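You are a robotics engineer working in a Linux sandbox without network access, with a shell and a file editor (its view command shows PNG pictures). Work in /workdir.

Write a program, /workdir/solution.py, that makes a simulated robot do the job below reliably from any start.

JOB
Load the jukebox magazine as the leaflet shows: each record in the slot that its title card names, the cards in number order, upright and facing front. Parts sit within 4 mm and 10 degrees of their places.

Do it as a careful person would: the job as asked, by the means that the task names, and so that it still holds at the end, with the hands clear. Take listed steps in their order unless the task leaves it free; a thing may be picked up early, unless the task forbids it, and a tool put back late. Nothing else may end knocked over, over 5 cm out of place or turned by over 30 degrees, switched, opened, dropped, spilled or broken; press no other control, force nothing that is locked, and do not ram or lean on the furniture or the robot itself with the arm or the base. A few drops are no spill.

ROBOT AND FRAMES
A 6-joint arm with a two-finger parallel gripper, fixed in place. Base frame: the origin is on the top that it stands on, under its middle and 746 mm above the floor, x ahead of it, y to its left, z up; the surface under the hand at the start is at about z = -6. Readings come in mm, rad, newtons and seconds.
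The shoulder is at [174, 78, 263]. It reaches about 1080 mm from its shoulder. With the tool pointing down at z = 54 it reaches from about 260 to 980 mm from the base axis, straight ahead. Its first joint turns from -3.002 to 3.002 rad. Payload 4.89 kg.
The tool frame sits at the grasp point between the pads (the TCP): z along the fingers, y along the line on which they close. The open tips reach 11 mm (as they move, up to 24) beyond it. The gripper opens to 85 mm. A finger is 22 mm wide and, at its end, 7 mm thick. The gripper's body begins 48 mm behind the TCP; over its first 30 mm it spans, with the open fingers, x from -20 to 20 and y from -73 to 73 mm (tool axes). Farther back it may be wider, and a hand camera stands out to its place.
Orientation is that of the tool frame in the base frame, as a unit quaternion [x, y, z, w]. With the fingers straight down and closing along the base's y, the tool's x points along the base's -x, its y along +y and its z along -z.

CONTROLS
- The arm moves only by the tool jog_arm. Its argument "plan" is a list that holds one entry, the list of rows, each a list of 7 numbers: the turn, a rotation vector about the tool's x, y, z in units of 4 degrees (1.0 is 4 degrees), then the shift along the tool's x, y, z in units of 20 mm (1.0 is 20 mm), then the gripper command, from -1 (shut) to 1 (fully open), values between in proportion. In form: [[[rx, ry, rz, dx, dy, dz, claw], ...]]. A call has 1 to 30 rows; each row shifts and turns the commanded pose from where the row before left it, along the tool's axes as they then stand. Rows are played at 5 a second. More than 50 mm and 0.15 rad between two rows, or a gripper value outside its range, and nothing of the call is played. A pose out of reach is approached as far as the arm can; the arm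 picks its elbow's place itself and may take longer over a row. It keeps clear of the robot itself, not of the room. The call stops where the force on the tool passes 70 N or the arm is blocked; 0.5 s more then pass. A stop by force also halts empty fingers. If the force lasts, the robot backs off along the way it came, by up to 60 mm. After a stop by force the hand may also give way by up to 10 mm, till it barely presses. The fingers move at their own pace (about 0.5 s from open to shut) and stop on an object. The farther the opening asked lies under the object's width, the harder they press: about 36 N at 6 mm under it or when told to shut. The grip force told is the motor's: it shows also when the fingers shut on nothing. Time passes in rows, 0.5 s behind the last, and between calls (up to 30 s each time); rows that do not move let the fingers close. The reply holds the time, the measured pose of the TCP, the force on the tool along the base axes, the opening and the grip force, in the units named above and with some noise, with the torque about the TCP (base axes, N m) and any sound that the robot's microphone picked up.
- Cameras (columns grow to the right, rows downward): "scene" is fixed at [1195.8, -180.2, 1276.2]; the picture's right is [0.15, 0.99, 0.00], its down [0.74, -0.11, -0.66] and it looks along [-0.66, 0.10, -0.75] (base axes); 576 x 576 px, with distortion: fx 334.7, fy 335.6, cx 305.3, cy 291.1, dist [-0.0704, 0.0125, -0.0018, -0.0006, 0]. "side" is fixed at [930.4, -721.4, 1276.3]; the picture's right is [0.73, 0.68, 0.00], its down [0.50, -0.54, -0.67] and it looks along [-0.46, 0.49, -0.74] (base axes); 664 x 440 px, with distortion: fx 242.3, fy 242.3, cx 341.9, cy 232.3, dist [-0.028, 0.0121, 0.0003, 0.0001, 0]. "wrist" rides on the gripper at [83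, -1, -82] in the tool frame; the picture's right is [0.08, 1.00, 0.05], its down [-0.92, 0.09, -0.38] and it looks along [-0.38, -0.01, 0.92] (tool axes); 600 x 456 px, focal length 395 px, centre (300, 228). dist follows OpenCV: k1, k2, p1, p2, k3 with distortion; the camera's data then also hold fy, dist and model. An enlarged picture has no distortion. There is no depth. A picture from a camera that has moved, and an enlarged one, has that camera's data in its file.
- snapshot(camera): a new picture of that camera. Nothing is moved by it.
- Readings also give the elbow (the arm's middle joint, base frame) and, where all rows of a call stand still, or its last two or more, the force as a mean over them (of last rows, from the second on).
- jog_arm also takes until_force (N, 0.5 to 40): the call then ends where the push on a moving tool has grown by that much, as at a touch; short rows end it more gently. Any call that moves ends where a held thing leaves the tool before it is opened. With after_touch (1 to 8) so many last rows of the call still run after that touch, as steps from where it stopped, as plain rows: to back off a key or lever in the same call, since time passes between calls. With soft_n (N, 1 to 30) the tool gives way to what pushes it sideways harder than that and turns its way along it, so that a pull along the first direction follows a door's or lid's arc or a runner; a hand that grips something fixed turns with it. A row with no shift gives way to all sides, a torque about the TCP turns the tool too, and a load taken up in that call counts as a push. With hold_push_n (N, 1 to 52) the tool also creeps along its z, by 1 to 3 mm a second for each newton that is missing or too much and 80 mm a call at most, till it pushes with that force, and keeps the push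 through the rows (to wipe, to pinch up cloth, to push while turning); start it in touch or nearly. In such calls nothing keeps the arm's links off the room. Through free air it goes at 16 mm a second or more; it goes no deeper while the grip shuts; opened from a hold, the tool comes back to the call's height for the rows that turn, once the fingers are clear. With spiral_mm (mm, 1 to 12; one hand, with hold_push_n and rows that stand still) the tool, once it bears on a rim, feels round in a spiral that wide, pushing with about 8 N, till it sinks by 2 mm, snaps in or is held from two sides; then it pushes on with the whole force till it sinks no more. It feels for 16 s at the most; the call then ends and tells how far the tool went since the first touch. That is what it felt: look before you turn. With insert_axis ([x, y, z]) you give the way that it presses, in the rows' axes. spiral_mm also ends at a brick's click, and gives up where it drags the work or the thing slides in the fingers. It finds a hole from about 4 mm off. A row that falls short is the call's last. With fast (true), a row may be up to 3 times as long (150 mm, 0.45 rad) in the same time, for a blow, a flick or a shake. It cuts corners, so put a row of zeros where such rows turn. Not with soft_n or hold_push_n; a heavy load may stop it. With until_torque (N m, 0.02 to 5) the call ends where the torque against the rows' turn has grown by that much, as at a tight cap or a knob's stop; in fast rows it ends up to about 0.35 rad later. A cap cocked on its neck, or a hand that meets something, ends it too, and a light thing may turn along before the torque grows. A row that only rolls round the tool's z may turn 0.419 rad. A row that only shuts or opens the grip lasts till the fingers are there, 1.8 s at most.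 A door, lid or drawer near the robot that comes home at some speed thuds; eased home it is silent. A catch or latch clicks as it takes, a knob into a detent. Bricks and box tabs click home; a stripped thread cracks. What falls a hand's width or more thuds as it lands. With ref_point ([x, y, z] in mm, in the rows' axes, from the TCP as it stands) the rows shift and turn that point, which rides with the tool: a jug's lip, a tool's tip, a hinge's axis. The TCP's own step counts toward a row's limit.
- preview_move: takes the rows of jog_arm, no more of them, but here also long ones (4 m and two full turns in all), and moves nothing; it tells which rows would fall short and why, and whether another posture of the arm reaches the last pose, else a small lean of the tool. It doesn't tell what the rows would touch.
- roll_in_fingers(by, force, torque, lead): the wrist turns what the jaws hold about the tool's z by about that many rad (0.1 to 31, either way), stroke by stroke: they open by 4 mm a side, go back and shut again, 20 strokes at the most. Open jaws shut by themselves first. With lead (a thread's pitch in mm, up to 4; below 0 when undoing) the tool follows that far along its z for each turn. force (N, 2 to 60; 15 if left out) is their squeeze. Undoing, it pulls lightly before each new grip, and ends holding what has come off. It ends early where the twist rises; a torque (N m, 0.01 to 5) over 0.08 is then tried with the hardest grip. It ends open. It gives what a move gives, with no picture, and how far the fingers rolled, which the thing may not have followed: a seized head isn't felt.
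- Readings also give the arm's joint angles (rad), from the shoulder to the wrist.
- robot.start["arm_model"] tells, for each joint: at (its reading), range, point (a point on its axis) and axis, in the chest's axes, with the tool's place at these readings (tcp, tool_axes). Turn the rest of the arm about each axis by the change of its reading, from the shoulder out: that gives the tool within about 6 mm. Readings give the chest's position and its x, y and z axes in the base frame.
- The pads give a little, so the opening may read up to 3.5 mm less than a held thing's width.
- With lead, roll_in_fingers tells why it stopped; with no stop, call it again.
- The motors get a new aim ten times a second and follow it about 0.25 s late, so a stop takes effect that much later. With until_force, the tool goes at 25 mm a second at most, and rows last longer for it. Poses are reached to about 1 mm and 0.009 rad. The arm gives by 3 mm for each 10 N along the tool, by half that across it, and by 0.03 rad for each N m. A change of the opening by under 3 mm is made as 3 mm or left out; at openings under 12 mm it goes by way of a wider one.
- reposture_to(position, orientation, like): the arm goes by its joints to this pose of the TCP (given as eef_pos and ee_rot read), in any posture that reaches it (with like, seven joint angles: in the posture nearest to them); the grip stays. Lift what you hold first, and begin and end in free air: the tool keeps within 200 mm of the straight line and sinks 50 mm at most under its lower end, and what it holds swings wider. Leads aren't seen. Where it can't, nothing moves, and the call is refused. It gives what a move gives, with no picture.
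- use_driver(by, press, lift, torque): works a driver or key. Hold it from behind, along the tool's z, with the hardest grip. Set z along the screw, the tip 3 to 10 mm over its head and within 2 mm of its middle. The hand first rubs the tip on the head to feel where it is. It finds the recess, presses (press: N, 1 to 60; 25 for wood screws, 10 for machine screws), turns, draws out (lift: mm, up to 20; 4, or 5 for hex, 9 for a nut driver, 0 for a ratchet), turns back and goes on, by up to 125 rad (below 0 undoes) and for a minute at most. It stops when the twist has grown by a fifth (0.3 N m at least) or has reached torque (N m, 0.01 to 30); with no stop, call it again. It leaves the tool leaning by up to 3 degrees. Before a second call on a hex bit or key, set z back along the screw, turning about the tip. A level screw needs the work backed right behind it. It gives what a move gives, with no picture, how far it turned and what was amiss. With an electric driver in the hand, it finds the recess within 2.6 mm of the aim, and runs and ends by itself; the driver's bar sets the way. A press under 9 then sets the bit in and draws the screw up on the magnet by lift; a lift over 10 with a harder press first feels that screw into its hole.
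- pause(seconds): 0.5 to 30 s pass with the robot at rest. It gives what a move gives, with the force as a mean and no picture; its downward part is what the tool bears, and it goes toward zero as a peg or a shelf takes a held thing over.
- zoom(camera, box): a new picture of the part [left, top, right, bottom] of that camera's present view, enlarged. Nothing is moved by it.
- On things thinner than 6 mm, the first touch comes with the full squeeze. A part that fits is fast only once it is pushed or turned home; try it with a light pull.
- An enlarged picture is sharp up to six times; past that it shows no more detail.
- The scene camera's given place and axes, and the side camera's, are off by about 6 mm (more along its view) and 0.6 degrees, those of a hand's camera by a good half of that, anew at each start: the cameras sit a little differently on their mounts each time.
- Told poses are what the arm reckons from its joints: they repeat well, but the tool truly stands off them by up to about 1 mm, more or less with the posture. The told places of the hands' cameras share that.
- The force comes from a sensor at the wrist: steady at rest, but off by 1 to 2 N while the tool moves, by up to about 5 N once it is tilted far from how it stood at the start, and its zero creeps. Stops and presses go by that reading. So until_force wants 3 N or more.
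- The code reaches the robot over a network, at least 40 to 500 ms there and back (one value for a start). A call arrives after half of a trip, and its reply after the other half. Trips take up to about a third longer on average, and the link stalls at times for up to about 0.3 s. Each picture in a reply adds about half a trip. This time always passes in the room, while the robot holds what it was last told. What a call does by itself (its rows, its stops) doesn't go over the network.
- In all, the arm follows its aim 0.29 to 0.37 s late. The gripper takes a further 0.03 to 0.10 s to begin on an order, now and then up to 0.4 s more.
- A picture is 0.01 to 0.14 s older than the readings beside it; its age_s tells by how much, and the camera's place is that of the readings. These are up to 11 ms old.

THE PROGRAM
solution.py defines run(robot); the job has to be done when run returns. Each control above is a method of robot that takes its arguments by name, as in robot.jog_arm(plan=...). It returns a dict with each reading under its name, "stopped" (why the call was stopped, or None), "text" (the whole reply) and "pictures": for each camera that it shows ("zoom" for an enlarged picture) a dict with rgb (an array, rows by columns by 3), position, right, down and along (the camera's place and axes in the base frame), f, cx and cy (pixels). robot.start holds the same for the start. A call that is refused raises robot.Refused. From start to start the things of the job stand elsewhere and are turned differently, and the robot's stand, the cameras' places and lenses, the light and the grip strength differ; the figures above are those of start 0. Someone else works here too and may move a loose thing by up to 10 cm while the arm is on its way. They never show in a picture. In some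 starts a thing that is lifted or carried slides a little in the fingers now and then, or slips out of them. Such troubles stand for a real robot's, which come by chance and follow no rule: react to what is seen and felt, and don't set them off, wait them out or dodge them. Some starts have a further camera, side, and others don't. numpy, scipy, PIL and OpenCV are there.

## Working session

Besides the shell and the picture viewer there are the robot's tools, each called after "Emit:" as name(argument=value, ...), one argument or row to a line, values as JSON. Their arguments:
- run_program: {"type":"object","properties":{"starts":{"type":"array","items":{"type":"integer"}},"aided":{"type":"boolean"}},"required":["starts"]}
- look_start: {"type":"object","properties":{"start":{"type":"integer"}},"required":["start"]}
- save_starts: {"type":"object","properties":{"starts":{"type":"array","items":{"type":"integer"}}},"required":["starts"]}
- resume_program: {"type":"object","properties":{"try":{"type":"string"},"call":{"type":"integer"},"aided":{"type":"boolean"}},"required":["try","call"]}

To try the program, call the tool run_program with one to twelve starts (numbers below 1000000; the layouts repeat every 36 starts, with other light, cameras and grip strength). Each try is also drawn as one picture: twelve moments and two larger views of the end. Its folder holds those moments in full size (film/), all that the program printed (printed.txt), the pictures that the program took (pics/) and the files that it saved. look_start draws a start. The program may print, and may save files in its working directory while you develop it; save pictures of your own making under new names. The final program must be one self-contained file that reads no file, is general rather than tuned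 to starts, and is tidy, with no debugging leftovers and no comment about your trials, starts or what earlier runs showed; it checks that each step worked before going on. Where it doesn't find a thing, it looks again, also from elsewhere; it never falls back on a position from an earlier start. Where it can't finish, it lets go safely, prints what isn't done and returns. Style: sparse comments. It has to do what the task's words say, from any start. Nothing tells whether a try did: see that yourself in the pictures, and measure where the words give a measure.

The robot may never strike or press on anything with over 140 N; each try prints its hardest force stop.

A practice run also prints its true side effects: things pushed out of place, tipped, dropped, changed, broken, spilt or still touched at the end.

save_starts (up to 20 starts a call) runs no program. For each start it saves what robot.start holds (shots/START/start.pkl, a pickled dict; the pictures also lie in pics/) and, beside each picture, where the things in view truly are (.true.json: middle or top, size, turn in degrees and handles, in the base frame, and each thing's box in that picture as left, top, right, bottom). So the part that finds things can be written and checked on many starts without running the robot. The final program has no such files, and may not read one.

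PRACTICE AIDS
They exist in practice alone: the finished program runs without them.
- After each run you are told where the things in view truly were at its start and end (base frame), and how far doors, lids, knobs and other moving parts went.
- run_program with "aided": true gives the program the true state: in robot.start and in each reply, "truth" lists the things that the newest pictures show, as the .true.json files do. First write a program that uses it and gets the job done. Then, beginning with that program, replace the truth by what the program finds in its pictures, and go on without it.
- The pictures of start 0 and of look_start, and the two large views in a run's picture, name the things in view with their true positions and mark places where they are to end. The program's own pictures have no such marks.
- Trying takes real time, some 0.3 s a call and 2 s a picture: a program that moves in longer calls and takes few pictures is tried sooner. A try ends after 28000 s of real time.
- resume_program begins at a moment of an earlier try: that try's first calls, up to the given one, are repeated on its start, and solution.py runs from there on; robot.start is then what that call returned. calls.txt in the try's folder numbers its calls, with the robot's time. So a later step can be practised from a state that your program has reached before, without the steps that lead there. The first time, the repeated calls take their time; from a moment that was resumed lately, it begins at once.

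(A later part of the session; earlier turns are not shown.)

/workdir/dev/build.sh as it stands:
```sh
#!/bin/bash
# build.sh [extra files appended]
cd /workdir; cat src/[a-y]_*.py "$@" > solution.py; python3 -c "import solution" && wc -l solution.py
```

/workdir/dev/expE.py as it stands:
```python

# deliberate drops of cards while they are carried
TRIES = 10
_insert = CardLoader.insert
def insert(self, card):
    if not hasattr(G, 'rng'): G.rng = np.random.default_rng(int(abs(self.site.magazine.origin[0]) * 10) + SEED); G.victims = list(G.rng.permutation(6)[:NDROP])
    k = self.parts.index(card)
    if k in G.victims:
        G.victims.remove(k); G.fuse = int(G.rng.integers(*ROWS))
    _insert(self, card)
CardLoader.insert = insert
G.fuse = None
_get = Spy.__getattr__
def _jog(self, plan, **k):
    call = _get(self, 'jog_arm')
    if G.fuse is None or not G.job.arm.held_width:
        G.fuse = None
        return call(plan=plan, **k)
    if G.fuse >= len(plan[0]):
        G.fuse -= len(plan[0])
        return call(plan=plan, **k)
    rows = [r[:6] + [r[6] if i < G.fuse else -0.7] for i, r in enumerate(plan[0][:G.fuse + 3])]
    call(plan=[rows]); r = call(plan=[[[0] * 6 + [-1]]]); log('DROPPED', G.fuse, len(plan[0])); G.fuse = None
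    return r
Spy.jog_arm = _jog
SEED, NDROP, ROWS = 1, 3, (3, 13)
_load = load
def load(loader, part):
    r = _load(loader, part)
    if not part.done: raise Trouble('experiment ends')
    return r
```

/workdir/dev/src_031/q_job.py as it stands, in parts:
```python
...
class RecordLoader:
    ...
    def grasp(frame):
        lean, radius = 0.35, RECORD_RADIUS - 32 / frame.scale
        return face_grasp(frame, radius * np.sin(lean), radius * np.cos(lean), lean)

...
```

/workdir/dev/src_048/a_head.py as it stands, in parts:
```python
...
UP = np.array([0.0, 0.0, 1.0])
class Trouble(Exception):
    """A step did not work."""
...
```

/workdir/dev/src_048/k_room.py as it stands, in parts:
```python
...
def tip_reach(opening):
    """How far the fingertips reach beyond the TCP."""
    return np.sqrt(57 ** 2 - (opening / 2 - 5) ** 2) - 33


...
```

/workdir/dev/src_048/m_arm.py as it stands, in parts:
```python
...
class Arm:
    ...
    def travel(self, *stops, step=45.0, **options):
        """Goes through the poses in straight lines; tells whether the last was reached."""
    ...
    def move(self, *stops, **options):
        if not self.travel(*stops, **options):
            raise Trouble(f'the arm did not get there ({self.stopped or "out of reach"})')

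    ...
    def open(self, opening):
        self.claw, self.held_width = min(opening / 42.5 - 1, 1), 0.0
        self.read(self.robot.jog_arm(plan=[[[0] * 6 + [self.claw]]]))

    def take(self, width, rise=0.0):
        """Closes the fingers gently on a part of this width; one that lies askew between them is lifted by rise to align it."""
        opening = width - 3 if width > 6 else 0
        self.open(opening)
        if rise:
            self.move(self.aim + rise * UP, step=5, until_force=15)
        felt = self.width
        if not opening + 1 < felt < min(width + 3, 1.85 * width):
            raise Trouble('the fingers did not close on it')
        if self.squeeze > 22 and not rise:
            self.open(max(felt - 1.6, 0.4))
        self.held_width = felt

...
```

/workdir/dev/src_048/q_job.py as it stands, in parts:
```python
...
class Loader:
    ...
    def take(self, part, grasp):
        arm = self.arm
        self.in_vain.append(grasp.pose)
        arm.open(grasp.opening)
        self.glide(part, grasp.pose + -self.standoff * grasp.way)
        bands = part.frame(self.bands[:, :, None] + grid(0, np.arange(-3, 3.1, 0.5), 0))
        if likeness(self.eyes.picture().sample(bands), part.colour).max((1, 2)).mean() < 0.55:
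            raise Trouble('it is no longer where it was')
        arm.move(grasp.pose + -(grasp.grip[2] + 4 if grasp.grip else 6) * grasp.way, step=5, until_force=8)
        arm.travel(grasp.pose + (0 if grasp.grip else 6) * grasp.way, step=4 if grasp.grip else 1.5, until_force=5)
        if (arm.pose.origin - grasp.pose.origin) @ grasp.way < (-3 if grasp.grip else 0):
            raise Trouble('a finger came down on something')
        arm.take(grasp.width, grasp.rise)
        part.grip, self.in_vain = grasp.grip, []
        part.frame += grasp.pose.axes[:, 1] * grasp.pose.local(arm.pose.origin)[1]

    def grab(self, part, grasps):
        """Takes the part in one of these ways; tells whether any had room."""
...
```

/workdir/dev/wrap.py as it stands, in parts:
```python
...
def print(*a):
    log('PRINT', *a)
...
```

Emit:
run_program(
  starts=[31,24,19,3019,3012,3007],
  aided=true,
)

```text
start 31: the program ran to its end; ended at 1370 s after 685 calls; force stops 0; side effects: none; picture: runs/053_start31/film.png
truly, at the start (base frame, mm): red record middle [722.0, -442.0, 105.0], turned 130.0 degrees; red title card middle [413.0, -61.0, 28.0], turned 130.0 degrees; yellow record middle [838.0, -387.0, 105.0], turned 130.0 degrees; yellow title card middle [432.0, 94.0, 28.0], turned 130.0 degrees; green record middle [645.0, -479.0, 105.0], turned 130.0 degrees; green title card middle [457.0, -25.0, 28.0], turned 130.0 degrees; blue record middle [761.0, -424.0, 105.0], turned 130.0 degrees; blue title card middle [344.0, 22.0, 28.0], turned 130.0 degrees; orange record middle [683.0, -461.0, 105.0], turned 130.0 degrees; orange title card middle [388.0, 58.0, 28.0], turned 130.0 degrees; purple record middle [799.0, -405.0, 105.0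], turned 130.0 degrees; purple title card middle [500.0, 11.0, 28.0], turned 130.0 degrees
truly, at the end (base frame, mm): red record middle [586.0, -338.0, 105.0], turned 32.0 degrees; red title card middle [672.0, -260.0, 55.0], turned 122.0 degrees; yellow record middle [559.0, -295.0, 105.0], turned 32.0 degrees; yellow title card middle [625.0, -182.0, 55.0], turned 122.0 degrees; green record middle [547.0, -276.0, 105.0], turned 32.0 degrees; green title card middle [576.0, -106.0, 55.0], turned 122.0 degrees; blue record middle [521.0, -234.0, 105.0], turned 32.0 degrees; blue title card middle [707.0, -238.0, 30.0], turned 122.0 degrees; orange record middle [493.0, -189.0, 105.0], turned 32.0 degrees; orange title card middle [659.0, -161.0, 30.0], turned 122.0 degrees; purple record middle [467.0, -148.0, 105.0], turned 32.0 degrees; purple title card middle [611.0, -84.0, 30.0], turned 122.0 degrees; record magazine middle [567.0, -218.0, 33.0], turned 122.0 degrees

start 24: the program ran to its end; ended at 1186 s after 671 calls; force stops 0; side effects: none; picture: runs/053_start24/film.png
truly, at the start (base frame, mm): red record middle [685.0, -194.0, 98.0], turned 141.0 degrees; red title card middle [305.0, 120.0, 23.0], turned 141.0 degrees; yellow record middle [784.0, -119.0, 98.0], turned 141.0 degrees; yellow title card middle [293.0, 271.0, 23.0], turned 141.0 degrees; green record middle [620.0, -243.0, 98.0], turned 141.0 degrees; green title card middle [340.0, 163.0, 23.0], turned 141.0 degrees; blue record middle [719.0, -168.0, 98.0], turned 141.0 degrees; blue title card middle [224.0, 186.0, 23.0], turned 141.0 degrees; orange record middle [653.0, -218.0, 98.0], turned 141.0 degrees; orange title card middle [259.0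, 228.0, 23.0], turned 141.0 degrees; purple record middle [751.0, -144.0, 98.0], turned 141.0 degrees; purple title card middle [374.0, 206.0, 23.0], turned 141.0 degrees; magazine leaflet middle [372.0, -302.0, 127.0], turned 144.0 degrees; record magazine middle [498.0, -13.0, 28.0], turned 135.0 degrees
truly, at the end (base frame, mm): red record middle [542.0, -121.0, 98.0], turned 45.0 degrees; red title card middle [606.0, -29.0, 49.0], turned 135.0 degrees; yellow record middle [509.0, -88.0, 98.0], turned 45.0 degrees; yellow title card middle [543.0, 34.0, 49.0], turned 135.0 degrees; green record middle [492.0, -71.0, 98.0], turned 45.0 degrees; green title card middle [481.0, 95.0, 49.0], turned 135.0 degrees; blue record middle [456.0, -36.0, 98.0], turned 45.0 degrees; blue title card middle [635.0, 1.0, 25.0], turned 135.0 degrees; orange record middle [424.0, -3.0, 98.0], turned 45.0 degrees; orange title card middle [572.0, 61.0, 26.0], turned 135.0 degrees; purple record middle [388.0, 32.0, 98.0], turned 45.0 degrees; purple title card middle [510.0, 123.0, 26.0], turned 135.0 degrees; record magazine middle [498.0, -13.0, 28.0], turned 135.0 degrees

start 19: the program ran to its end; ended at 1341 s after 811 calls; force stops 0; side effects: none; picture: runs/053_start19/film.png
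truly, at the start (base frame, mm): red record middle [685.0, -302.0, 96.0], turned 136.0 degrees; red title card middle [332.0, 40.0, 20.0], turned 136.0 degrees; yellow record middle [791.0, -235.0, 96.0], turned 136.0 degrees; yellow title card middle [332.0, 194.0, 20.0], turned 136.0 degrees; green record middle [614.0, -347.0, 96.0], turned 136.0 degrees; green title card middle [370.0, 81.0, 20.0], turned 136.0 degrees; blue record middle [721.0, -280.0, 96.0], turned 136.0 degrees; blue title card middle [255.0, 113.0, 20.0], turned 136.0 degrees; orange record middle [649.0, -325.0, 96.0], turned 136.0 degrees; orange title card middle [293.0, 154.0, 20.0], turned 136.0 degrees; purple record middle [756.0, -257.0, 96.0], turned 136.0 degrees; purple title card middle [409.0, 121.0, 20.0], turned 136.0 degrees
truly, at the end (base frame, mm): red record middle [555.0, -207.0, 96.0], turned 46.0 degrees; red title card middle [620.0, -110.0, 47.0], turned 136.0 degrees; yellow record middle [520.0, -174.0, 96.0], turned 46.0 degrees; yellow title card middle [553.0, -50.0, 47.0], turned 136.0 degrees; green record middle [502.0, -157.0, 96.0], turned 46.0 degrees; green title card middle [490.0, 13.0, 47.0], turned 137.0 degrees; blue record middle [468.0, -124.0, 96.0], turned 46.0 degrees; blue title card middle [647.0, -82.0, 22.0], turned 136.0 degrees; orange record middle [432.0, -90.0, 96.0], turned 46.0 degrees; orange title card middle [583.0, -19.0, 22.0], turned 136.0 degrees; purple record middle [396.0, -56.0, 96.0], turned 46.0 degrees; purple title card middle [517.0, 42.0, 22.0], turned 136.0 degrees; record magazine middle [507.0, -98.0, 25.0], turned 136.0 degrees

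start 3019: the program ran to its end; ended at 1711 s after 849 calls; force stops 1, the hardest at 70 N; side effects: none; picture: runs/053_start3019/film.png
truly, at the start (base frame, mm): red record middle [722.0, -442.0, 105.0], turned 130.0 degrees; red title card middle [413.0, -61.0, 28.0], turned 130.0 degrees; yellow record middle [838.0, -387.0, 105.0], turned 130.0 degrees; yellow title card middle [432.0, 94.0, 28.0], turned 130.0 degrees; green record middle [645.0, -479.0, 105.0], turned 130.0 degrees; green title card middle [457.0, -25.0, 28.0], turned 130.0 degrees; blue record middle [761.0, -424.0, 105.0], turned 130.0 degrees; blue title card middle [344.0, 22.0, 28.0], turned 130.0 degrees; orange record middle [683.0, -461.0, 105.0], turned 130.0 degrees; orange title card middle [388.0, 58.0, 28.0], turned 130.0 degrees; purple record middle [800.0, -405.0, 105.0], turned 130.0 degrees; purple title card middle [500.0, 11.0, 28.0], turned 130.0 degrees; record magazine middle [567.0, -218.0, 33.0], turned 122.0 degrees
truly, at the end (base frame, mm): red record middle [586.0, -338.0, 105.0], turned 32.0 degrees; red title card middle [674.0, -259.0, 55.0], turned 122.0 degrees; yellow record middle [561.0, -298.0, 105.0], turned 32.0 degrees; yellow title card middle [625.0, -182.0, 55.0], turned 122.0 degrees; green record middle [545.0, -273.0, 105.0], turned 32.0 degrees; green title card middle [577.0, -105.0, 55.0], turned 122.0 degrees; blue record middle [521.0, -234.0, 105.0], turned 32.0 degrees; blue title card middle [707.0, -238.0, 30.0], turned 122.0 degrees; orange record middle [494.0, -190.0, 105.0], turned 32.0 degrees; orange title card middle [659.0, -161.0, 30.0], turned 122.0 degrees; purple record middle [467.0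, -148.0, 105.0], turned 32.0 degrees; purple title card middle [613.0, -83.0, 30.0], turned 122.0 degrees; record magazine middle [567.0, -218.0, 33.0], turned 122.0 degrees

start 3012: the program ran to its end; ended at 1675 s after 916 calls; force stops 0; side effects: none; picture: runs/053_start3012/film.png
truly, at the start (base frame, mm): red record middle [685.0, -194.0, 98.0], turned 141.0 degrees; red title card middle [305.0, 120.0, 23.0], turned 141.0 degrees; yellow record middle [784.0, -119.0, 98.0], turned 141.0 degrees; yellow title card middle [293.0, 271.0, 23.0], turned 141.0 degrees; green record middle [620.0, -243.0, 98.0], turned 141.0 degrees; green title card middle [340.0, 163.0, 23.0], turned 141.0 degrees; blue record middle [719.0, -168.0, 98.0], turned 141.0 degrees; blue title card middle [225.0, 186.0, 23.0], turned 141.0 degrees; orange record middle [653.0, -218.0, 98.0], turned 141.0 degrees; orange title card middle [259.0, 228.0, 23.0], turned 141.0 degrees; purple record middle [751.0, -144.0, 98.0], turned 141.0 degrees; purple title card middle [374.0, 206.0, 23.0], turned 141.0 degrees; record magazine middle [498.0, -13.0, 28.0], turned 135.0 degrees
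truly, at the end (base frame, mm): red record middle [542.0, -121.0, 98.0], turned 45.0 degrees; red title card middle [606.0, -27.0, 49.0], turned 135.0 degrees; yellow record middle [508.0, -87.0, 98.0], turned 45.0 degrees; yellow title card middle [543.0, 33.0, 49.0], turned 135.0 degrees; green record middle [491.0, -70.0, 98.0], turned 45.0 degrees; green title card middle [481.0, 95.0, 49.0], turned 135.0 degrees; blue record middle [457.0, -37.0, 98.0], turned 45.0 degrees; blue title card middle [635.0, 0.0, 25.0], turned 135.0 degrees; orange record middle [422.0, -2.0, 98.0], turned 45.0 degrees; orange title card middle [572.0, 61.0, 26.0], turned 135.0 degrees; purple record middle [389.0, 31.0, 98.0], turned 45.0 degrees; purple title card middle [509.0, 123.0, 26.0], turned 135.0 degrees; record magazine middle [497.0, -13.0, 28.0], turned 135.0 degrees

start 3007: the program ran to its end; ended at 1566 s after 872 calls; force stops 0; side effects: none; picture: runs/053_start3007/film.png
truly, at the start (base frame, mm): red record middle [685.0, -302.0, 96.0], turned 136.0 degrees; red title card middle [332.0, 40.0, 20.0], turned 136.0 degrees; yellow record middle [791.0, -235.0, 96.0], turned 136.0 degrees; yellow title card middle [332.0, 194.0, 20.0], turned 136.0 degrees; green record middle [614.0, -347.0, 96.0], turned 136.0 degrees; green title card middle [370.0, 81.0, 20.0], turned 136.0 degrees; blue record middle [721.0, -280.0, 96.0], turned 136.0 degrees; blue title card middle [255.0, 113.0, 20.0], turned 136.0 degrees; orange record middle [649.0, -325.0, 96.0], turned 136.0 degrees; orange title card middle [293.0, 154.0, 20.0], turned 136.0 degrees; purple record middle [756.0, -257.0, 96.0], turned 136.0 degrees; purple title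 card middle [409.0, 121.0, 20.0], turned 136.0 degrees; magazine leaflet middle [300.0, -263.0, 127.0], turned 136.0 degrees; record magazine middle [507.0, -98.0, 25.0], turned 136.0 degrees
truly, at the end (base frame, mm): red record middle [557.0, -209.0, 96.0], turned 46.0 degrees; red title card middle [619.0, -110.0, 47.0], turned 136.0 degrees; yellow record middle [520.0, -174.0, 96.0], turned 46.0 degrees; yellow title card middle [553.0, -50.0, 47.0], turned 136.0 degrees; green record middle [501.0, -156.0, 96.0], turned 46.0 degrees; green title card middle [489.0, 12.0, 47.0], turned 136.0 degrees; blue record middle [467.0, -123.0, 96.0], turned 46.0 degrees; blue title card middle [648.0, -81.0, 22.0], turned 136.0 degrees; orange record middle [430.0, -89.0, 96.0], turned 46.0 degrees; orange title card middle [583.0, -19.0, 22.0], turned 136.0 degrees; purple record middle [396.0, -56.0, 96.0], turned 46.0 degrees; purple title card middle [517.0, 42.0, 22.0], turned 136.0 degrees; record magazine middle [507.0, -98.0, 25.0], turned 136.0 degrees
```

```bash
cd /workdir && dev/build.sh && dev/ls.sh runs/053_*
```

```text
1603 solution.py
== 053_start19 1341.1 s ok max 2.2mm 5deg
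   yelC: (drop) "slip" @(37,-260,2|-0,10,0 e0) STAND @P(-170,-74,49|10,-0,0 e1) REGRIP
   greC: (drop) "slip" @(-136,-100,15|-0,7,-7 e1) LAY @P(-4,-190,2|-0,-10,0 e1) STAND @P(-170,-80,49|-10,2,-0 e1) REGRIP
   bluC: (drop) "slip" @(112,-281,2|0,10,-0 e1) STAND @P(-168,-80,49|10,-2,-0 e1) REGRIP
   purC: "slip" @P(-341,-100,5|0,-10,2 e0) SLIDE @P(-399,-105,2|0,-10,-0 e1) LAY @P(0,-190,2|-0,-10,-0 e0) STAND @P(-169,-80,49|-10,2,-0 e1) REGRIP
== 053_start24 1185.5 s ok max 1.9mm 6deg
   redC: (drop) "slip" @(-25,-163,2|0,10,-0 e0) STAND @P(-199,-86,49|-10,-2,0 e1) REGRIP
   greC: (drop) "slip" @(-237,-248,2|-0,10,-0 e1) STAND @P(-199,-86,50|-10,-2,0 e0) REGRIP
   bluC: (drop) "slip" @(-20,-259,2|-0,10,-0 e1) STAND @P(-199,-86,49|10,-2,-0 e1) REGRIP
== 053_start3007 1566.3 s ok max 2.2mm 6deg
   greR: "slip" CHECK-gre @P(-515,142,100|0,0,10 e1)
   yelC: (drop) "slip" @(23,-265,2|0,10,-0 e0) STAND @P(-170,-80,49|10,-2,-0 e1) REGRIP
   greC: (drop) "slip" @P(20,-241,2|-0,-10,0 e0) STAND @P(-169,-80,49|-10,2,-0 e1) REGRIP "slip" @P(-36,-155,2|0,-10,-0 e0) STAND @P(-170,-80,49|-10,2,-0 e1) REGRIP
   bluC: (drop) "slip" @(21,-214,2|-0,10,0 e0) STAND @P(-170,-80,49|10,-2,0 e1) REGRIP CHECK-blu @P(-357,-76,29|0,2,10 e0) CHECK-blu @P(-358,-76,28|0,2,10 e0)
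== 053_start3012 1675.3 s ok max 1.9mm 6deg
   redC: (drop) "slip" @P(2,-248,2|-0,-10,-0 e1) STAND @P(-197,-77,50|-10,-1,0 e1) REGRIP "slip" @P(1,-174,2|-0,-10,-0 e1) STAND @P(-196,-78,50|-10,-1,0 e1) REGRIP
   greC: (drop) "slip" @P(-292,-190,2|0,-10,0 e1) LAY @P(0,-190,2|0,-10,-0 e1) STAND @P(-197,-87,50|-10,2,0 e0) REGRIP "slip" @P(-331,-86,17|3,-9,1 e1) LAY @P(-3,-190,2|0,-10,-0 e1) STAND @P(-197,-87,50|-10,2,0 e1) REGRIP
   bluC: (drop) "slip" @P(-154,-118,11|-0,-9,4 e1) LAY @P(-5,-192,2|0,-10,-0 e1) STAND @P(-197,-87,50|-10,2,0 e1) REGRIP
== 053_start3019 1710.8 s ok max 2.4mm 6deg
   redC: (drop) "slip" @P(-62,-36,17|0,-9,-5 e1) SLIDE @(-22,-28,8|0,10,0 e0) SLIDE @(96,-27,7|-0,10,-0 e1) !STOP load/load/fetch/grab/take/take/open/_jog stopped in row 1: the force on the tool pass LAY @(1,-190,1|-0,10,0 e1) "it is no longer where it was" @(27,-124,1|0,10,-0 e1) STAND @P(-178,-88,49|10,-2,-0 e1) REGRIP
   yelC: (drop) "slip" @(-51,-295,1|-0,10,0 e1) STAND @P(-179,-89,49|-10,-2,0 e1) REGRIP
   greC: (drop) "slip" @P(-231,-186,18|-0,-0,-10 e1) LAY "slip" @(-210,-185,1|0,10,-0 e1) STAND @P(-178,-88,49|10,-2,-0 e1) REGRIP
== 053_start31 1369.4 s ok max 2.0mm 6deg
   yelC: (drop) "slip" @P(52,-58,26|0,2,10 e1)
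   bluC: (drop) "slip" @(-51,-259,2|-0,10,0 e1) STAND @P(-181,-89,50|-10,-2,0 e1) REGRIP "slip" @P(-192,-120,2|0,-10,-0 e1) SLIDE @P(-193,-150,2|-0,-10,-0 e1) LAY @P(0,-190,2|0,-10,-0 e1) STAND @P(-180,-89,49|-10,2,-0 e1) REGRIP
   purC: (drop) "slip" @P(-51,-55,26|-0,-0,10 e1)
```

```bash
cd /workdir && grep -B4 -A3 "its limit" runs/053_start3019/log.txt | cut -c1-220; grep -n -A6 "def tip_reach" src/*.py; grep -n "^CARD\b\|^CARD =" src/*.py; grep -h "took 3[0-9]" runs/053*/log.txt | cut -c1-120 | head -40
```

```text
 625.5   refit load 10 [ 0.3 -0. ] -0.01
 625.5 LOCATED red card   H [ 95.8 -27.2   7.2] up [-0.4 10.  -0.2] err [-0.5 -0.2 -0.9] at [364.   24.3 -52.4] home[147.8 -82.4 -18.8] tilt 90 yaw 8
 630.3   chose None None None None
 630.3   chose (3, 80) [ 0.2 -2.2 -0. ] 51 None
 643.5 STOP load/load/fetch/grab/take/take/open/_jog stopped in row 1: the force on the tool passed its limit at 70 N (the readings are from after the stop); the commanded pose is now the measured one
 643.5   took 39.2 39.2 [0.6, 16.6] 39.4 [-1.3  0.1  7.3] inhand [-16.2  -0.   20.7] tilt 90
 643.5   LAY
 643.5   chose (32, 64) [180.   -0.1   1.2] 51 None
src/k_room.py:19:def tip_reach(opening):
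src/k_room.py-20-    """How far the fingertips reach beyond the TCP."""
src/k_room.py-21-    return np.sqrt(57 ** 2 - (opening / 2 - 5) ** 2) - 33
src/k_room.py-22-
src/k_room.py-23-
src/k_room.py-24-def hand_boxes(pose, opening):
src/k_room.py-25-    y, z = opening / 2, tip_reach(opening)
src/d_card.py:2:CARD = np.array([80.0, 3.0, 38.0])
 439.5   took 38.9 38.9 [0.1, 18.9] 38.9 [-0.7 -0.5  4.8] inhand [-26.3   0.3  21.2] tilt 90
 679.0   took 39.2 39.2 [0.2, 18.3] 38.9 [-0.1 -0.3  4.8] inhand [-27.5  -0.6  21.3] tilt 90
 869.8   took 38.9 38.9 [0.3, 19.0] 38.9 [ 0.8 -0.2  4.7] inhand [-26.2   0.2  21.4] tilt 90
1136.1   took 38.9 38.9 [0.3, 18.3] 38.9 [-2.7 -0.3  3.5] inhand [18.4  0.  35.4] tilt 90
1196.2   took 39.2 39.2 [0.1, 19.1] 38.9 [-0.8 -0.2  5.7] inhand [-26.8   0.2  21.2] tilt 90
 417.0   took 37.9 37.9 [0.0, 17.6] 37.8 [-0.7 -0.6  6.1] inhand [-26.3  -0.3  21. ] tilt 90
 684.0   took 37.9 37.9 [0.4, 17.5] 37.8 [-1.4  0.3  5. ] inhand [-26.7  -0.7  20.9] tilt 90
 909.7   took 37.9 37.9 [0.0, 17.5] 37.8 [-0.4 -0.4  3.7] inhand [-27.1   0.6  20.9] tilt 90
 558.5   took 38.8 38.8 [0.4, 19.0] 38.8 [-0.  -0.4  4.8] inhand [-26.5   0.2  21.4] tilt 90
 774.2   took 38.8 38.8 [0.3, 19.1] 38.8 [-0.6 -0.1  5.8] inhand [-26.4  -0.4  21.3] tilt 90
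 915.5   took 38.8 38.8 [0.1, 19.2] 38.8 [-1.4  0.4  6. ] inhand [-26.9  -0.1  21.4] tilt 90
1111.3   took 38.8 38.8 [0.0, 18.9] 38.8 [-0.4  0.3  5.9] inhand [-26.8   0.5  21.4] tilt 90
 443.2   took 37.9 37.9 [0.0, 19.2] 37.9 [-0.3 -0.3  5.2] inhand [-26.7   0.9  21.8] tilt 90
 585.3   took 37.9 37.9 [0.0, 18.6] 37.9 [-0.4 -0.2  4.9] inhand [-25.4   0.7  21.9] tilt 90
 865.6   took 37.9 37.9 [22.6, 22.2] 37.9 [ 1.1 -0.3  4.6] inhand [-0.9  0.2 21.9] tilt 90
 930.6   took 37.9 37.9 [0.0, 18.8] 37.9 [0.7 0.7 4.7] inhand [-25.1   0.2  21.6] tilt 90
1070.0   took 37.9 37.9 [0.1, 19.6] 38.0 [ 2.5 -0.2  3.6] inhand [ 0.6  0.7 19.2] tilt 84
1134.6   took 37.9 37.9 [0.2, 19.6] 37.9 [ 0.6 -0.   4.6] inhand [-25.6   0.7  21.6] tilt 90
1332.1   took 37.9 37.9 [26.7, 26.4] 38.0 [-0.3  0.7  1.3] inhand [ 4.5 -1.  24.3] tilt 67
1394.5   took 37.9 37.9 [0.0, 19.4] 37.9 [ 0.4 -0.1  4.3] inhand [-24.6   0.7  21.7] tilt 90
 643.5   took 39.2 39.2 [0.6, 16.6] 39.4 [-1.3  0.1  7.3] inhand [-16.2  -0.   20.7] tilt 90
 764.3   took 39.2 39.2 [0.4, 16.6] 39.4 [-1.4  0.1  5.4] inhand [-27.   -1.   20.6] tilt 90
 989.5   took 39.2 39.2 [0.4, 16.1] 39.4 [-1.3 -0.5  4.5] inhand [-26.9   0.6  20.2] tilt 90
1368.5   took 39.2 39.2 [0.2, 15.9] 39.4 [-1.2  0.2  4.5] inhand [-25.   -0.3  20.4] tilt 90
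 712.3   took 39.6 39.6 [0.1, 16.9] 39.3 [1.2 0.6 4.7] inhand [-26.   -0.3  20.3] tilt 90
 935.2   took 39.3 39.3 [0.3, 16.6] 39.3 [0.3 0.7 3.7] inhand [17.9  0.6 34. ] tilt 90
1012.1   took 39.6 39.6 [0.1, 16.8] 39.3 [0.8 1.1 4.6] inhand [-28.1   0.4  20.4] tilt 90
```

```bash
cd /workdir && awk '$2>628 && $2<646' runs/053_start3019/calls.txt; cat > dev/expJ.py <<'E'

def run(robot):
    if 'arm_model' not in robot.start:
        robot.start['arm_model'] = {'point': [[60, 0, 0]]}
    arm = Arm(robot)
    np.set_printoptions(suppress=True, precision=2)
    print('start', arm.pose.origin, arm.width, arm.force, robot.start.get('stopped'))
    arm.open(36.4)
    print('end', arm.pose.origin, arm.width, arm.force, arm.stopped)
E
dev/build.sh dev/expJ.py
```

```text
292 630.3 s jog_arm
293 630.9 s preview_move
294 632.2 s jog_arm
295 634.9 s jog_arm
296 636.2 s pause
297 636.4 s zoom
298 639.2 s jog_arm
299 641.7 s jog_arm
300 643.5 s jog_arm
301 643.9 s preview_move
1612 solution.py
```

Emit:
resume_program(
  try="053_start3019",
  call=299,
)

```text
start 3019: the program ran to its end; ended at 644 s after 1 calls; force stops 1, the hardest at 70 N; side effects: jm card0 is still touched; picture: runs/054_start3019/film.png
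truly, at the start (base frame, mm): red record middle [722.0, -442.0, 105.0], turned 130.0 degrees; red title card middle [413.0, -61.0, 28.0], turned 130.0 degrees; yellow record middle [838.0, -387.0, 105.0], turned 130.0 degrees; yellow title card middle [432.0, 94.0, 28.0], turned 130.0 degrees; green record middle [645.0, -479.0, 105.0], turned 130.0 degrees; green title card middle [457.0, -25.0, 28.0], turned 130.0 degrees; blue record middle [761.0, -424.0, 105.0], turned 130.0 degrees; blue title card middle [344.0, 22.0, 28.0], turned 130.0 degrees; orange record middle [683.0, -461.0, 105.0], turned 130.0 degrees; orange title card middle [388.0, 58.0, 28.0], turned 130.0 degrees; purple record middle [800.0, -405.0, 105.0], turned 130.0 degrees; purple title card middle [500.0, 11.0, 28.0], turned 130.0 degrees; record magazine middle [567.0, -218.0, 33.0], turned 122.0 degrees
truly, at the end (base frame, mm): red record middle [586.0, -339.0, 105.0], turned 32.0 degrees; red title card middle [381.0, 112.0, 8.0], turned 129.0 degrees; yellow record middle [561.0, -297.0, 105.0], turned 32.0 degrees; yellow title card middle [432.0, 94.0, 28.0], turned 130.0 degrees; green record middle [545.0, -273.0, 105.0], turned 32.0 degrees; green title card middle [457.0, -25.0, 28.0], turned 130.0 degrees; blue record middle [521.0, -234.0, 105.0], turned 32.0 degrees; blue title card middle [344.0, 22.0, 28.0], turned 130.0 degrees; orange record middle [494.0, -191.0, 105.0], turned 32.0 degrees; orange title card middle [388.0, 58.0, 28.0], turned 130.0 degrees; purple record middle [467.0, -148.0, 105.0], turned 32.0 degrees; purple title card middle [503.0, 13.0, 28.0], turned 130.0 degrees; record magazine middle [567.0, -218.0, 33.0], turned 122.0 degrees
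start [371.1 123.5  27.1] 51.1 [0.1 0.  1.3] stopped in row 9: the force on the tool changed by as much as was asked; the commanded pose now lies on the row's line, as far along as the tool got
end [371.1 123.9  29.3] 39.2 [-1.33  0.11  7.43] stopped in row 1: the force on the tool passed its limit at 70 N (the readings are from after the stop); the commanded pose is now the measured one
```

```bash
cd /workdir && tail -9 solution.py && dev/build.sh
```

```text
def run(robot):
    if 'arm_model' not in robot.start:
        robot.start['arm_model'] = {'point': [[60, 0, 0]]}
    arm = Arm(robot)
    np.set_printoptions(suppress=True, precision=2)
    print('start', arm.pose.origin, arm.width, arm.force, robot.start.get('stopped'))
    arm.open(36.4)
    print('end', arm.pose.origin, arm.width, arm.force, arm.stopped)
1603 solution.py
```

```bash
cd /workdir && python3 - <<'E'
import re
p='src/m_arm.py'; s=open(p).read()
old="""        opening = width - 3 if width > 6 else 0
        self.open(opening)
"""
new="""        opening = width - 3 if width > 6 else 0
        # The tips advance as they close, so on a support they close in steps that let the arm give way.
        for wider in np.arange(self.width - 4, width, -4) if opening else []:
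            self.open(wider)
        self.open(opening)
"""
assert old in s; open(p,'w').write(s.replace(old,new))
E
cat > dev/expJ.py <<'E'

def run(robot):
    if 'arm_model' not in robot.start:
        robot.start['arm_model'] = {'point': [[60, 0, 0]]}
    arm = Arm(robot)
    np.set_printoptions(suppress=True, precision=2)
    print('start', arm.pose.origin, arm.width, arm.force)
    read = arm.read
    def spy(r):
        read(r); print(arm.pose.origin, arm.width, arm.squeeze, arm.force, arm.stopped)
    arm.read = spy
    arm.take(39.4)
    arm.move(arm.aim + 30 * UP, step=10)
    arm.move(arm.aim + -28 * UP, step=5)
E
dev/build.sh dev/expJ.py
```

```text
1620 solution.py
```

Emit:
resume_program(
  try="053_start3019",
  call=299,
)

```text
start 3019: the program ran to its end; ended at 650 s after 5 calls; force stops 1, the hardest at 70 N; side effects: jm card0 is still touched; picture: runs/055_start3019/film.png
truly, at the start (base frame, mm): red record middle [722.0, -442.0, 105.0], turned 130.0 degrees; red title card middle [413.0, -61.0, 28.0], turned 130.0 degrees; yellow record middle [838.0, -387.0, 105.0], turned 130.0 degrees; yellow title card middle [432.0, 94.0, 28.0], turned 130.0 degrees; green record middle [645.0, -479.0, 105.0], turned 130.0 degrees; green title card middle [457.0, -25.0, 28.0], turned 130.0 degrees; blue record middle [761.0, -424.0, 105.0], turned 130.0 degrees; blue title card middle [344.0, 22.0, 28.0], turned 130.0 degrees; orange record middle [683.0, -461.0, 105.0], turned 130.0 degrees; orange title card middle [388.0, 58.0, 28.0], turned 130.0 degrees; purple record middle [800.0, -405.0, 105.0], turned 130.0 degrees; purple title card middle [500.0, 11.0, 28.0], turned 130.0 degrees; record magazine middle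 [567.0, -218.0, 33.0], turned 122.0 degrees
truly, at the end (base frame, mm): red record middle [586.0, -339.0, 105.0], turned 32.0 degrees; red title card middle [381.0, 112.0, 10.0], turned 129.0 degrees; yellow record middle [561.0, -297.0, 105.0], turned 32.0 degrees; yellow title card middle [432.0, 94.0, 28.0], turned 130.0 degrees; green record middle [545.0, -273.0, 105.0], turned 32.0 degrees; green title card middle [457.0, -25.0, 28.0], turned 130.0 degrees; blue record middle [521.0, -234.0, 105.0], turned 32.0 degrees; blue title card middle [344.0, 22.0, 28.0], turned 130.0 degrees; orange record middle [494.0, -191.0, 105.0], turned 32.0 degrees; orange title card middle [388.0, 58.0, 28.0], turned 130.0 degrees; purple record middle [467.0, -148.0, 105.0], turned 32.0 degrees; purple title card middle [503.0, 13.0, 28.0], turned 130.0 degrees; record magazine middle [567.0, -218.0, 33.0], turned 122.0 degrees
start [371.1 123.5  27.1] 51.1 [0.1 0.  1.3]
[371.5 123.7  27.8] 47.2 0.0 [-0.25  0.13  3.24] None
[371.5 123.7  28.7] 42.3 0.1 [-0.77  0.39  6.43] None
[371.  123.8  29.1] 39.2 22.0 [-1.29  0.24  8.74] stopped in row 1: the force on the tool passed its limit at 70 N (the readings are from after the stop); the commanded pose is now the measured one
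[370.8 123.7  59.2] 39.2 22.1 [0.  0.  0.6] None
[370.7 123.9  30.5] 39.2 22.0 [ 0.  -0.1  0.2] None
```

```bash
cd /workdir && dev/build.sh
```

```text
1606 solution.py
```

```bash
cd /workdir && cp dev/src_048/* src/ && cat > dev/expJ.py <<'E'

def run(robot):
    if 'arm_model' not in robot.start:
        robot.start['arm_model'] = {'point': [[60, 0, 0]]}
    arm = Arm(robot)
    np.set_printoptions(suppress=True, precision=2)
    base = arm.pose
    for lift in (2.6, 2.0, 1.4, 0.7, 0.0, 2.0, 0.0):
        arm.travel(base + lift * UP, step=2)
        z, f = arm.pose.origin[2], arm.force[2]
        try:
            arm.take(39.4)
        except Trouble as t:
            print(t)
        print(lift, z, f, '->', arm.pose.origin, arm.width, arm.squeeze, arm.force, (arm.stopped or '')[:70])
        arm.open(51)
        arm.aim = arm.pose
        arm.travel(base + 4 * UP, step=2)
E
dev/build.sh dev/expJ.py
```

```text
1621 solution.py
```

Emit:
resume_program(
  try="053_start3019",
  call=299,
)

```text
start 3019: the program ran to its end; ended at 682 s after 28 calls; force stops 2, the hardest at 71 N; side effects: the hand isn't clear of jm card0; picture: runs/056_start3019/film.png
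truly, at the start (base frame, mm): red record middle [722.0, -442.0, 105.0], turned 130.0 degrees; red title card middle [413.0, -61.0, 28.0], turned 130.0 degrees; yellow record middle [838.0, -387.0, 105.0], turned 130.0 degrees; yellow title card middle [432.0, 94.0, 28.0], turned 130.0 degrees; green record middle [645.0, -479.0, 105.0], turned 130.0 degrees; green title card middle [457.0, -25.0, 28.0], turned 130.0 degrees; blue record middle [761.0, -424.0, 105.0], turned 130.0 degrees; blue title card middle [344.0, 22.0, 28.0], turned 130.0 degrees; orange record middle [683.0, -461.0, 105.0], turned 130.0 degrees; orange title card middle [388.0, 58.0, 28.0], turned 130.0 degrees; purple record middle [800.0, -405.0, 105.0], turned 130.0 degrees; purple title card middle [500.0, 11.0, 28.0], turned 130.0 degrees; record magazine middle [567.0, -218.0, 33.0], turned 122.0 degrees
truly, at the end (base frame, mm): red record middle [586.0, -339.0, 105.0], turned 32.0 degrees; red title card middle [381.0, 112.0, 8.0], turned 129.0 degrees; yellow record middle [561.0, -297.0, 105.0], turned 32.0 degrees; yellow title card middle [432.0, 94.0, 28.0], turned 130.0 degrees; green record middle [545.0, -273.0, 105.0], turned 32.0 degrees; green title card middle [457.0, -25.0, 28.0], turned 130.0 degrees; blue record middle [521.0, -234.0, 105.0], turned 32.0 degrees; blue title card middle [344.0, 22.0, 28.0], turned 130.0 degrees; orange record middle [494.0, -191.0, 105.0], turned 32.0 degrees; orange title card middle [388.0, 58.0, 28.0], turned 130.0 degrees; purple record middle [467.0, -148.0, 105.0], turned 32.0 degrees; purple title card middle [503.0, 13.0, 28.0], turned 130.0 degrees; record magazine middle [567.0, -218.0, 33.0], turned 122.0 degrees
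2.6 29.7 0.6 -> [371.2 123.7  29.7] 39.2 18.4 [-0.17 -0.08  0.62] 
2.0 28.8 0.6 -> [371.1 123.1  29. ] 39.2 16.0 [-0.25 -0.07  1.23] 
1.4 29.0 0.5 -> [371.1 123.6  29.1] 39.5 20.7 [-0.71 -0.16  2.05] 
0.7 27.2 0.6 -> [370.5 123.5  29.7] 39.9 17.3 [-1.12  0.23  6.02] 
0.0 27.1 5.2 -> [371.3 123.9  29. ] 39.9 19.9 [-2.01  0.6  10.8 ] stopped in row 1: the force on the tool passed its limit at 71 N (the 
2.0 29.2 0.3 -> [371.  123.7  29.4] 39.5 16.1 [-0.35 -0.02  1.45] 
0.0 27.0 0.5 -> [371.7 123.3  29.1] 39.5 16.3 [-1.11  0.71  7.37] stopped in row 1: the force on the tool passed its limit at 70 N (the
```

```bash
cd /workdir && dev/build.sh
```

```text
1603 solution.py
```

```bash
cd /workdir && diff -r dev/src_048 src; python3 - <<'E'
p='src/q_job.py'; s=open(p).read()
old="""            raise Trouble('a finger came down on something')
        arm.take(grasp.width, grasp.rise)
"""
new="""            raise Trouble('a finger came down on something')
        if arm.stopped and not grasp.grip:
            # The tips advance as they close, and would press on what they rest on.
            arm.move(arm.aim + 0.7 * (tip_reach(grasp.opening) - tip_reach(grasp.width)) * grasp.pose.axes[:, 2])
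        arm.take(grasp.width, grasp.rise)
"""
assert s.count(old)==1; open(p,'w').write(s.replace(old,new))
E
sed -i 's/^SEED, NDROP, ROWS = 1, 3/SEED, NDROP, ROWS = 2, 3/' dev/expE.py; dev/build.sh dev/wrap.py dev/expE.py
```

```text
1751 solution.py
```

Emit:
run_program(
  starts=[31,4,3019,3012,10,21],
  aided=true,
)

```text
start 31: the program ran to its end; ended at 2305 s after 1124 calls; force stops 0; side effects: none; picture: runs/057_start31/film.png
truly, at the start (base frame, mm): red record middle [722.0, -442.0, 105.0], turned 130.0 degrees; red title card middle [413.0, -61.0, 28.0], turned 130.0 degrees; yellow record middle [838.0, -387.0, 105.0], turned 130.0 degrees; yellow title card middle [432.0, 94.0, 28.0], turned 130.0 degrees; green record middle [645.0, -479.0, 105.0], turned 130.0 degrees; green title card middle [457.0, -25.0, 28.0], turned 130.0 degrees; blue record middle [761.0, -424.0, 105.0], turned 130.0 degrees; blue title card middle [344.0, 22.0, 28.0], turned 130.0 degrees; orange record middle [683.0, -461.0, 105.0], turned 130.0 degrees; orange title card middle [388.0, 58.0, 28.0], turned 130.0 degrees; purple record middle [799.0, -405.0, 105.0], turned 130.0 degrees; purple title card middle [500.0, 11.0, 28.0], turned 130.0 degrees
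truly, at the end (base frame, mm): red record middle [585.0, -337.0, 105.0], turned 32.0 degrees; red title card middle [673.0, -259.0, 55.0], turned 122.0 degrees; yellow record middle [559.0, -296.0, 105.0], turned 32.0 degrees; yellow title card middle [624.0, -183.0, 55.0], turned 122.0 degrees; green record middle [546.0, -275.0, 104.0], turned 32.0 degrees; green title card middle [576.0, -106.0, 55.0], turned 122.0 degrees; blue record middle [520.0, -233.0, 105.0], turned 32.0 degrees; blue title card middle [709.0, -237.0, 30.0], turned 122.0 degrees; orange record middle [494.0, -190.0, 104.0], turned 32.0 degrees; orange title card middle [659.0, -161.0, 30.0], turned 122.0 degrees; purple record middle [467.0, -148.0, 105.0], turned 32.0 degrees; purple title card middle [611.0, -84.0, 30.0], turned 122.0 degrees; record magazine middle [567.0, -218.0, 33.0], turned 122.0 degrees

start 4: the program ran to its end; ended at 1249 s after 705 calls; force stops 0; side effects: none; picture: runs/057_start4/film.png
truly, at the start (base frame, mm): red record middle [736.0, -356.0, 93.0], turned 133.0 degrees; red title card middle [401.0, 6.0, 19.0], turned 133.0 degrees; yellow record middle [845.0, -294.0, 93.0], turned 133.0 degrees; yellow title card middle [409.0, 157.0, 19.0], turned 133.0 degrees; green record middle [664.0, -396.0, 93.0], turned 133.0 degrees; green title card middle [441.0, 44.0, 19.0], turned 133.0 degrees; blue record middle [772.0, -335.0, 93.0], turned 133.0 degrees; blue title card middle [330.0, 82.0, 19.0], turned 133.0 degrees; orange record middle [700.0, -376.0, 93.0], turned 133.0 degrees; orange title card middle [370.0, 120.0, 19.0], turned 133.0 degrees; purple record middle [808.0, -315.0, 93.0], turned 133.0 degrees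; purple title card middle [481.0, 82.0, 19.0], turned 133.0 degrees; record magazine middle [576.0, -135.0, 24.0], turned 127.0 degrees; magazine leaflet middle [433.0, -356.0, 120.0], turned 135.0 degrees
truly, at the end (base frame, mm): red record middle [603.0, -251.0, 93.0], turned 37.0 degrees; red title card middle [679.0, -168.0, 45.0], turned 127.0 degrees; yellow record middle [574.0, -213.0, 93.0], turned 37.0 degrees; yellow title card middle [627.0, -98.0, 45.0], turned 127.0 degrees; green record middle [560.0, -193.0, 93.0], turned 37.0 degrees; green title card middle [574.0, -27.0, 45.0], turned 127.0 degrees; blue record middle [531.0, -155.0, 93.0], turned 37.0 degrees; blue title card middle [711.0, -144.0, 21.0], turned 127.0 degrees; orange record middle [502.0, -117.0, 93.0], turned 37.0 degrees; orange title card middle [661.0, -73.0, 21.0], turned 127.0 degrees; purple record middle [473.0, -77.0, 93.0], turned 37.0 degrees; purple title card middle [606.0, -4.0, 21.0], turned 127.0 degrees; record magazine middle [574.0, -137.0, 24.0], turned 127.0 degrees

start 3019: the program ran to its end; ended at 2195 s after 1083 calls; force stops 0; side effects: none; picture: runs/057_start3019/film.png
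truly, at the start (base frame, mm): red record middle [722.0, -442.0, 105.0], turned 130.0 degrees; red title card middle [413.0, -61.0, 28.0], turned 130.0 degrees; yellow record middle [838.0, -387.0, 105.0], turned 130.0 degrees; yellow title card middle [432.0, 94.0, 28.0], turned 130.0 degrees; green record middle [645.0, -479.0, 105.0], turned 130.0 degrees; green title card middle [457.0, -25.0, 28.0], turned 130.0 degrees; blue record middle [761.0, -424.0, 105.0], turned 130.0 degrees; blue title card middle [344.0, 22.0, 28.0], turned 130.0 degrees; orange record middle [683.0, -461.0, 105.0], turned 130.0 degrees; orange title card middle [388.0, 58.0, 28.0], turned 130.0 degrees; purple record middle [800.0, -405.0, 105.0], turned 130.0 degrees; purple title card middle [500.0, 11.0, 28.0], turned 130.0 degrees; record magazine middle [567.0, -218.0, 33.0], turned 122.0 degrees
truly, at the end (base frame, mm): red record middle [587.0, -339.0, 105.0], turned 32.0 degrees; red title card middle [673.0, -259.0, 55.0], turned 122.0 degrees; yellow record middle [560.0, -296.0, 105.0], turned 32.0 degrees; yellow title card middle [625.0, -182.0, 55.0], turned 122.0 degrees; green record middle [546.0, -275.0, 105.0], turned 32.0 degrees; green title card middle [576.0, -106.0, 55.0], turned 122.0 degrees; blue record middle [520.0, -233.0, 105.0], turned 32.0 degrees; blue title card middle [707.0, -237.0, 30.0], turned 122.0 degrees; orange record middle [493.0, -190.0, 105.0], turned 32.0 degrees; orange title card middle [660.0, -160.0, 30.0], turned 122.0 degrees; purple record middle [467.0, -148.0, 105.0], turned 32.0 degrees; purple title card middle [611.0, -84.0, 30.0], turned 122.0 degrees; record magazine middle [567.0, -218.0, 33.0], turned 122.0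 degrees

start 3012: the program ran to its end; ended at 1281 s after 690 calls; force stops 0; side effects: none; picture: runs/057_start3012/film.png
truly, at the start (base frame, mm): red record middle [685.0, -194.0, 98.0], turned 141.0 degrees; red title card middle [305.0, 120.0, 23.0], turned 141.0 degrees; yellow record middle [784.0, -119.0, 98.0], turned 141.0 degrees; yellow title card middle [293.0, 271.0, 23.0], turned 141.0 degrees; green record middle [620.0, -243.0, 98.0], turned 141.0 degrees; green title card middle [340.0, 163.0, 23.0], turned 141.0 degrees; blue record middle [719.0, -168.0, 98.0], turned 141.0 degrees; blue title card middle [225.0, 186.0, 23.0], turned 141.0 degrees; orange record middle [653.0, -218.0, 98.0], turned 141.0 degrees; orange title card middle [259.0, 228.0, 23.0], turned 141.0 degrees; purple record middle [751.0, -144.0, 98.0], turned 141.0 degrees; purple title card middle [374.0, 206.0, 23.0], turned 141.0 degrees; record magazine middle [498.0, -13.0, 28.0], turned 135.0 degrees
truly, at the end (base frame, mm): red record middle [543.0, -122.0, 98.0], turned 45.0 degrees; red title card middle [606.0, -27.0, 49.0], turned 135.0 degrees; yellow record middle [508.0, -87.0, 97.0], turned 45.0 degrees; yellow title card middle [544.0, 33.0, 49.0], turned 135.0 degrees; green record middle [489.0, -69.0, 98.0], turned 45.0 degrees; green title card middle [482.0, 96.0, 49.0], turned 135.0 degrees; blue record middle [457.0, -37.0, 97.0], turned 45.0 degrees; blue title card middle [634.0, 0.0, 26.0], turned 135.0 degrees; orange record middle [425.0, -5.0, 98.0], turned 45.0 degrees; orange title card middle [575.0, 64.0, 25.0], turned 135.0 degrees; purple record middle [389.0, 31.0, 98.0], turned 45.0 degrees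; purple title card middle [511.0, 101.0, 14.0], turned 135.0 degrees; record magazine middle [498.0, -13.0, 28.0], turned 135.0 degrees

start 10: the program ran to its end; ended at 1592 s after 844 calls; force stops 1, the hardest at 184 N; side effects: none; picture: runs/057_start10/film.png
truly, at the start (base frame, mm): red record middle [351.0, -768.0, 102.0], turned -91.0 degrees; red title card middle [327.0, -264.0, 27.0], turned 89.0 degrees; yellow record middle [432.0, -790.0, 102.0], turned 89.0 degrees; yellow title card middle [440.0, -162.0, 27.0], turned 89.0 degrees; green record middle [232.0, -735.0, 102.0], turned 89.0 degrees; green title card middle [382.0, -266.0, 27.0], turned 89.0 degrees; blue record middle [311.0, -757.0, 102.0], turned -91.0 degrees; blue title card middle [329.0, -160.0, 27.0], turned 89.0 degrees; orange record middle [272.0, -746.0, 102.0], turned 89.0 degrees; orange title card middle [384.0, -161.0, 27.0], turned 89.0 degrees; purple record middle [391.0, -779.0, 102.0], turned 89.0 degrees; purple title card middle [437.0, -267.0, 27.0], turned 89.0 degrees; magazine leaflet middle [68.0, -466.0, 139.0], turned 80.0 degrees; record magazine middle [345.0, -479.0, 32.0], turned 93.0 degrees
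truly, at the end (base frame, mm): red record middle [304.0, -591.0, 102.0], turned -177.0 degrees; red title card middle [414.0, -565.0, 53.0], turned 93.0 degrees; yellow record middle [302.0, -544.0, 102.0], turned 3.0 degrees; yellow title card middle [412.0, -477.0, 53.0], turned 93.0 degrees; green record middle [301.0, -519.0, 101.0], turned 3.0 degrees; green title card middle [406.0, -388.0, 53.0], turned 93.0 degrees; blue record middle [298.0, -470.0, 102.0], turned -177.0 degrees; blue title card middle [456.0, -563.0, 29.0], turned 93.0 degrees; orange record middle [296.0, -422.0, 101.0], turned 3.0 degrees; orange title card middle [450.0, -474.0, 29.0], turned 93.0 degrees; purple record middle [293.0, -374.0, 102.0], turned 3.0 degrees; purple title card middle [446.0, -386.0, 29.0], turned 93.0 degrees; record magazine middle [344.0, -479.0, 32.0], turned 93.0 degrees

start 21: the program ran to its end; ended at 1198 s after 703 calls; force stops 0; side effects: none; picture: runs/057_start21/film.png
truly, at the start (base frame, mm): red record middle [768.0, -393.0, 98.0], turned 130.0 degrees; red title card middle [456.0, -15.0, 20.0], turned 130.0 degrees; yellow record middle [885.0, -336.0, 98.0], turned 130.0 degrees; yellow title card middle [475.0, 144.0, 20.0], turned 130.0 degrees; green record middle [688.0, -431.0, 98.0], turned 130.0 degrees; green title card middle [501.0, 23.0, 20.0], turned 130.0 degrees; blue record middle [807.0, -374.0, 98.0], turned 130.0 degrees; blue title card middle [386.0, 70.0, 20.0], turned 130.0 degrees; orange record middle [728.0, -412.0, 98.0], turned 130.0 degrees; orange title card middle [431.0, 107.0, 20.0], turned 130.0 degrees; purple record middle [846.0, -355.0, 98.0], turned 130.0 degrees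; purple title card middle [545.0, 60.0, 20.0], turned 130.0 degrees
truly, at the end (base frame, mm): red record middle [621.0, -298.0, 98.0], turned 28.0 degrees; red title card middle [716.0, -224.0, 47.0], turned 118.0 degrees; yellow record middle [597.0, -252.0, 98.0], turned 28.0 degrees; yellow title card middle [671.0, -142.0, 47.0], turned 118.0 degrees; green record middle [586.0, -231.0, 98.0], turned 28.0 degrees; green title card middle [630.0, -60.0, 47.0], turned 118.0 degrees; blue record middle [562.0, -185.0, 98.0], turned 28.0 degrees; blue title card middle [752.0, -205.0, 22.0], turned 118.0 degrees; orange record middle [539.0, -141.0, 98.0], turned 28.0 degrees; orange title card middle [710.0, -122.0, 22.0], turned 118.0 degrees; purple record middle [515.0, -95.0, 98.0], turned 28.0 degrees; purple title card middle [665.0, -40.0, 22.0], turned 118.0 degrees; record magazine middle [610.0, -174.0, 25.0], turned 118.0 degrees
```

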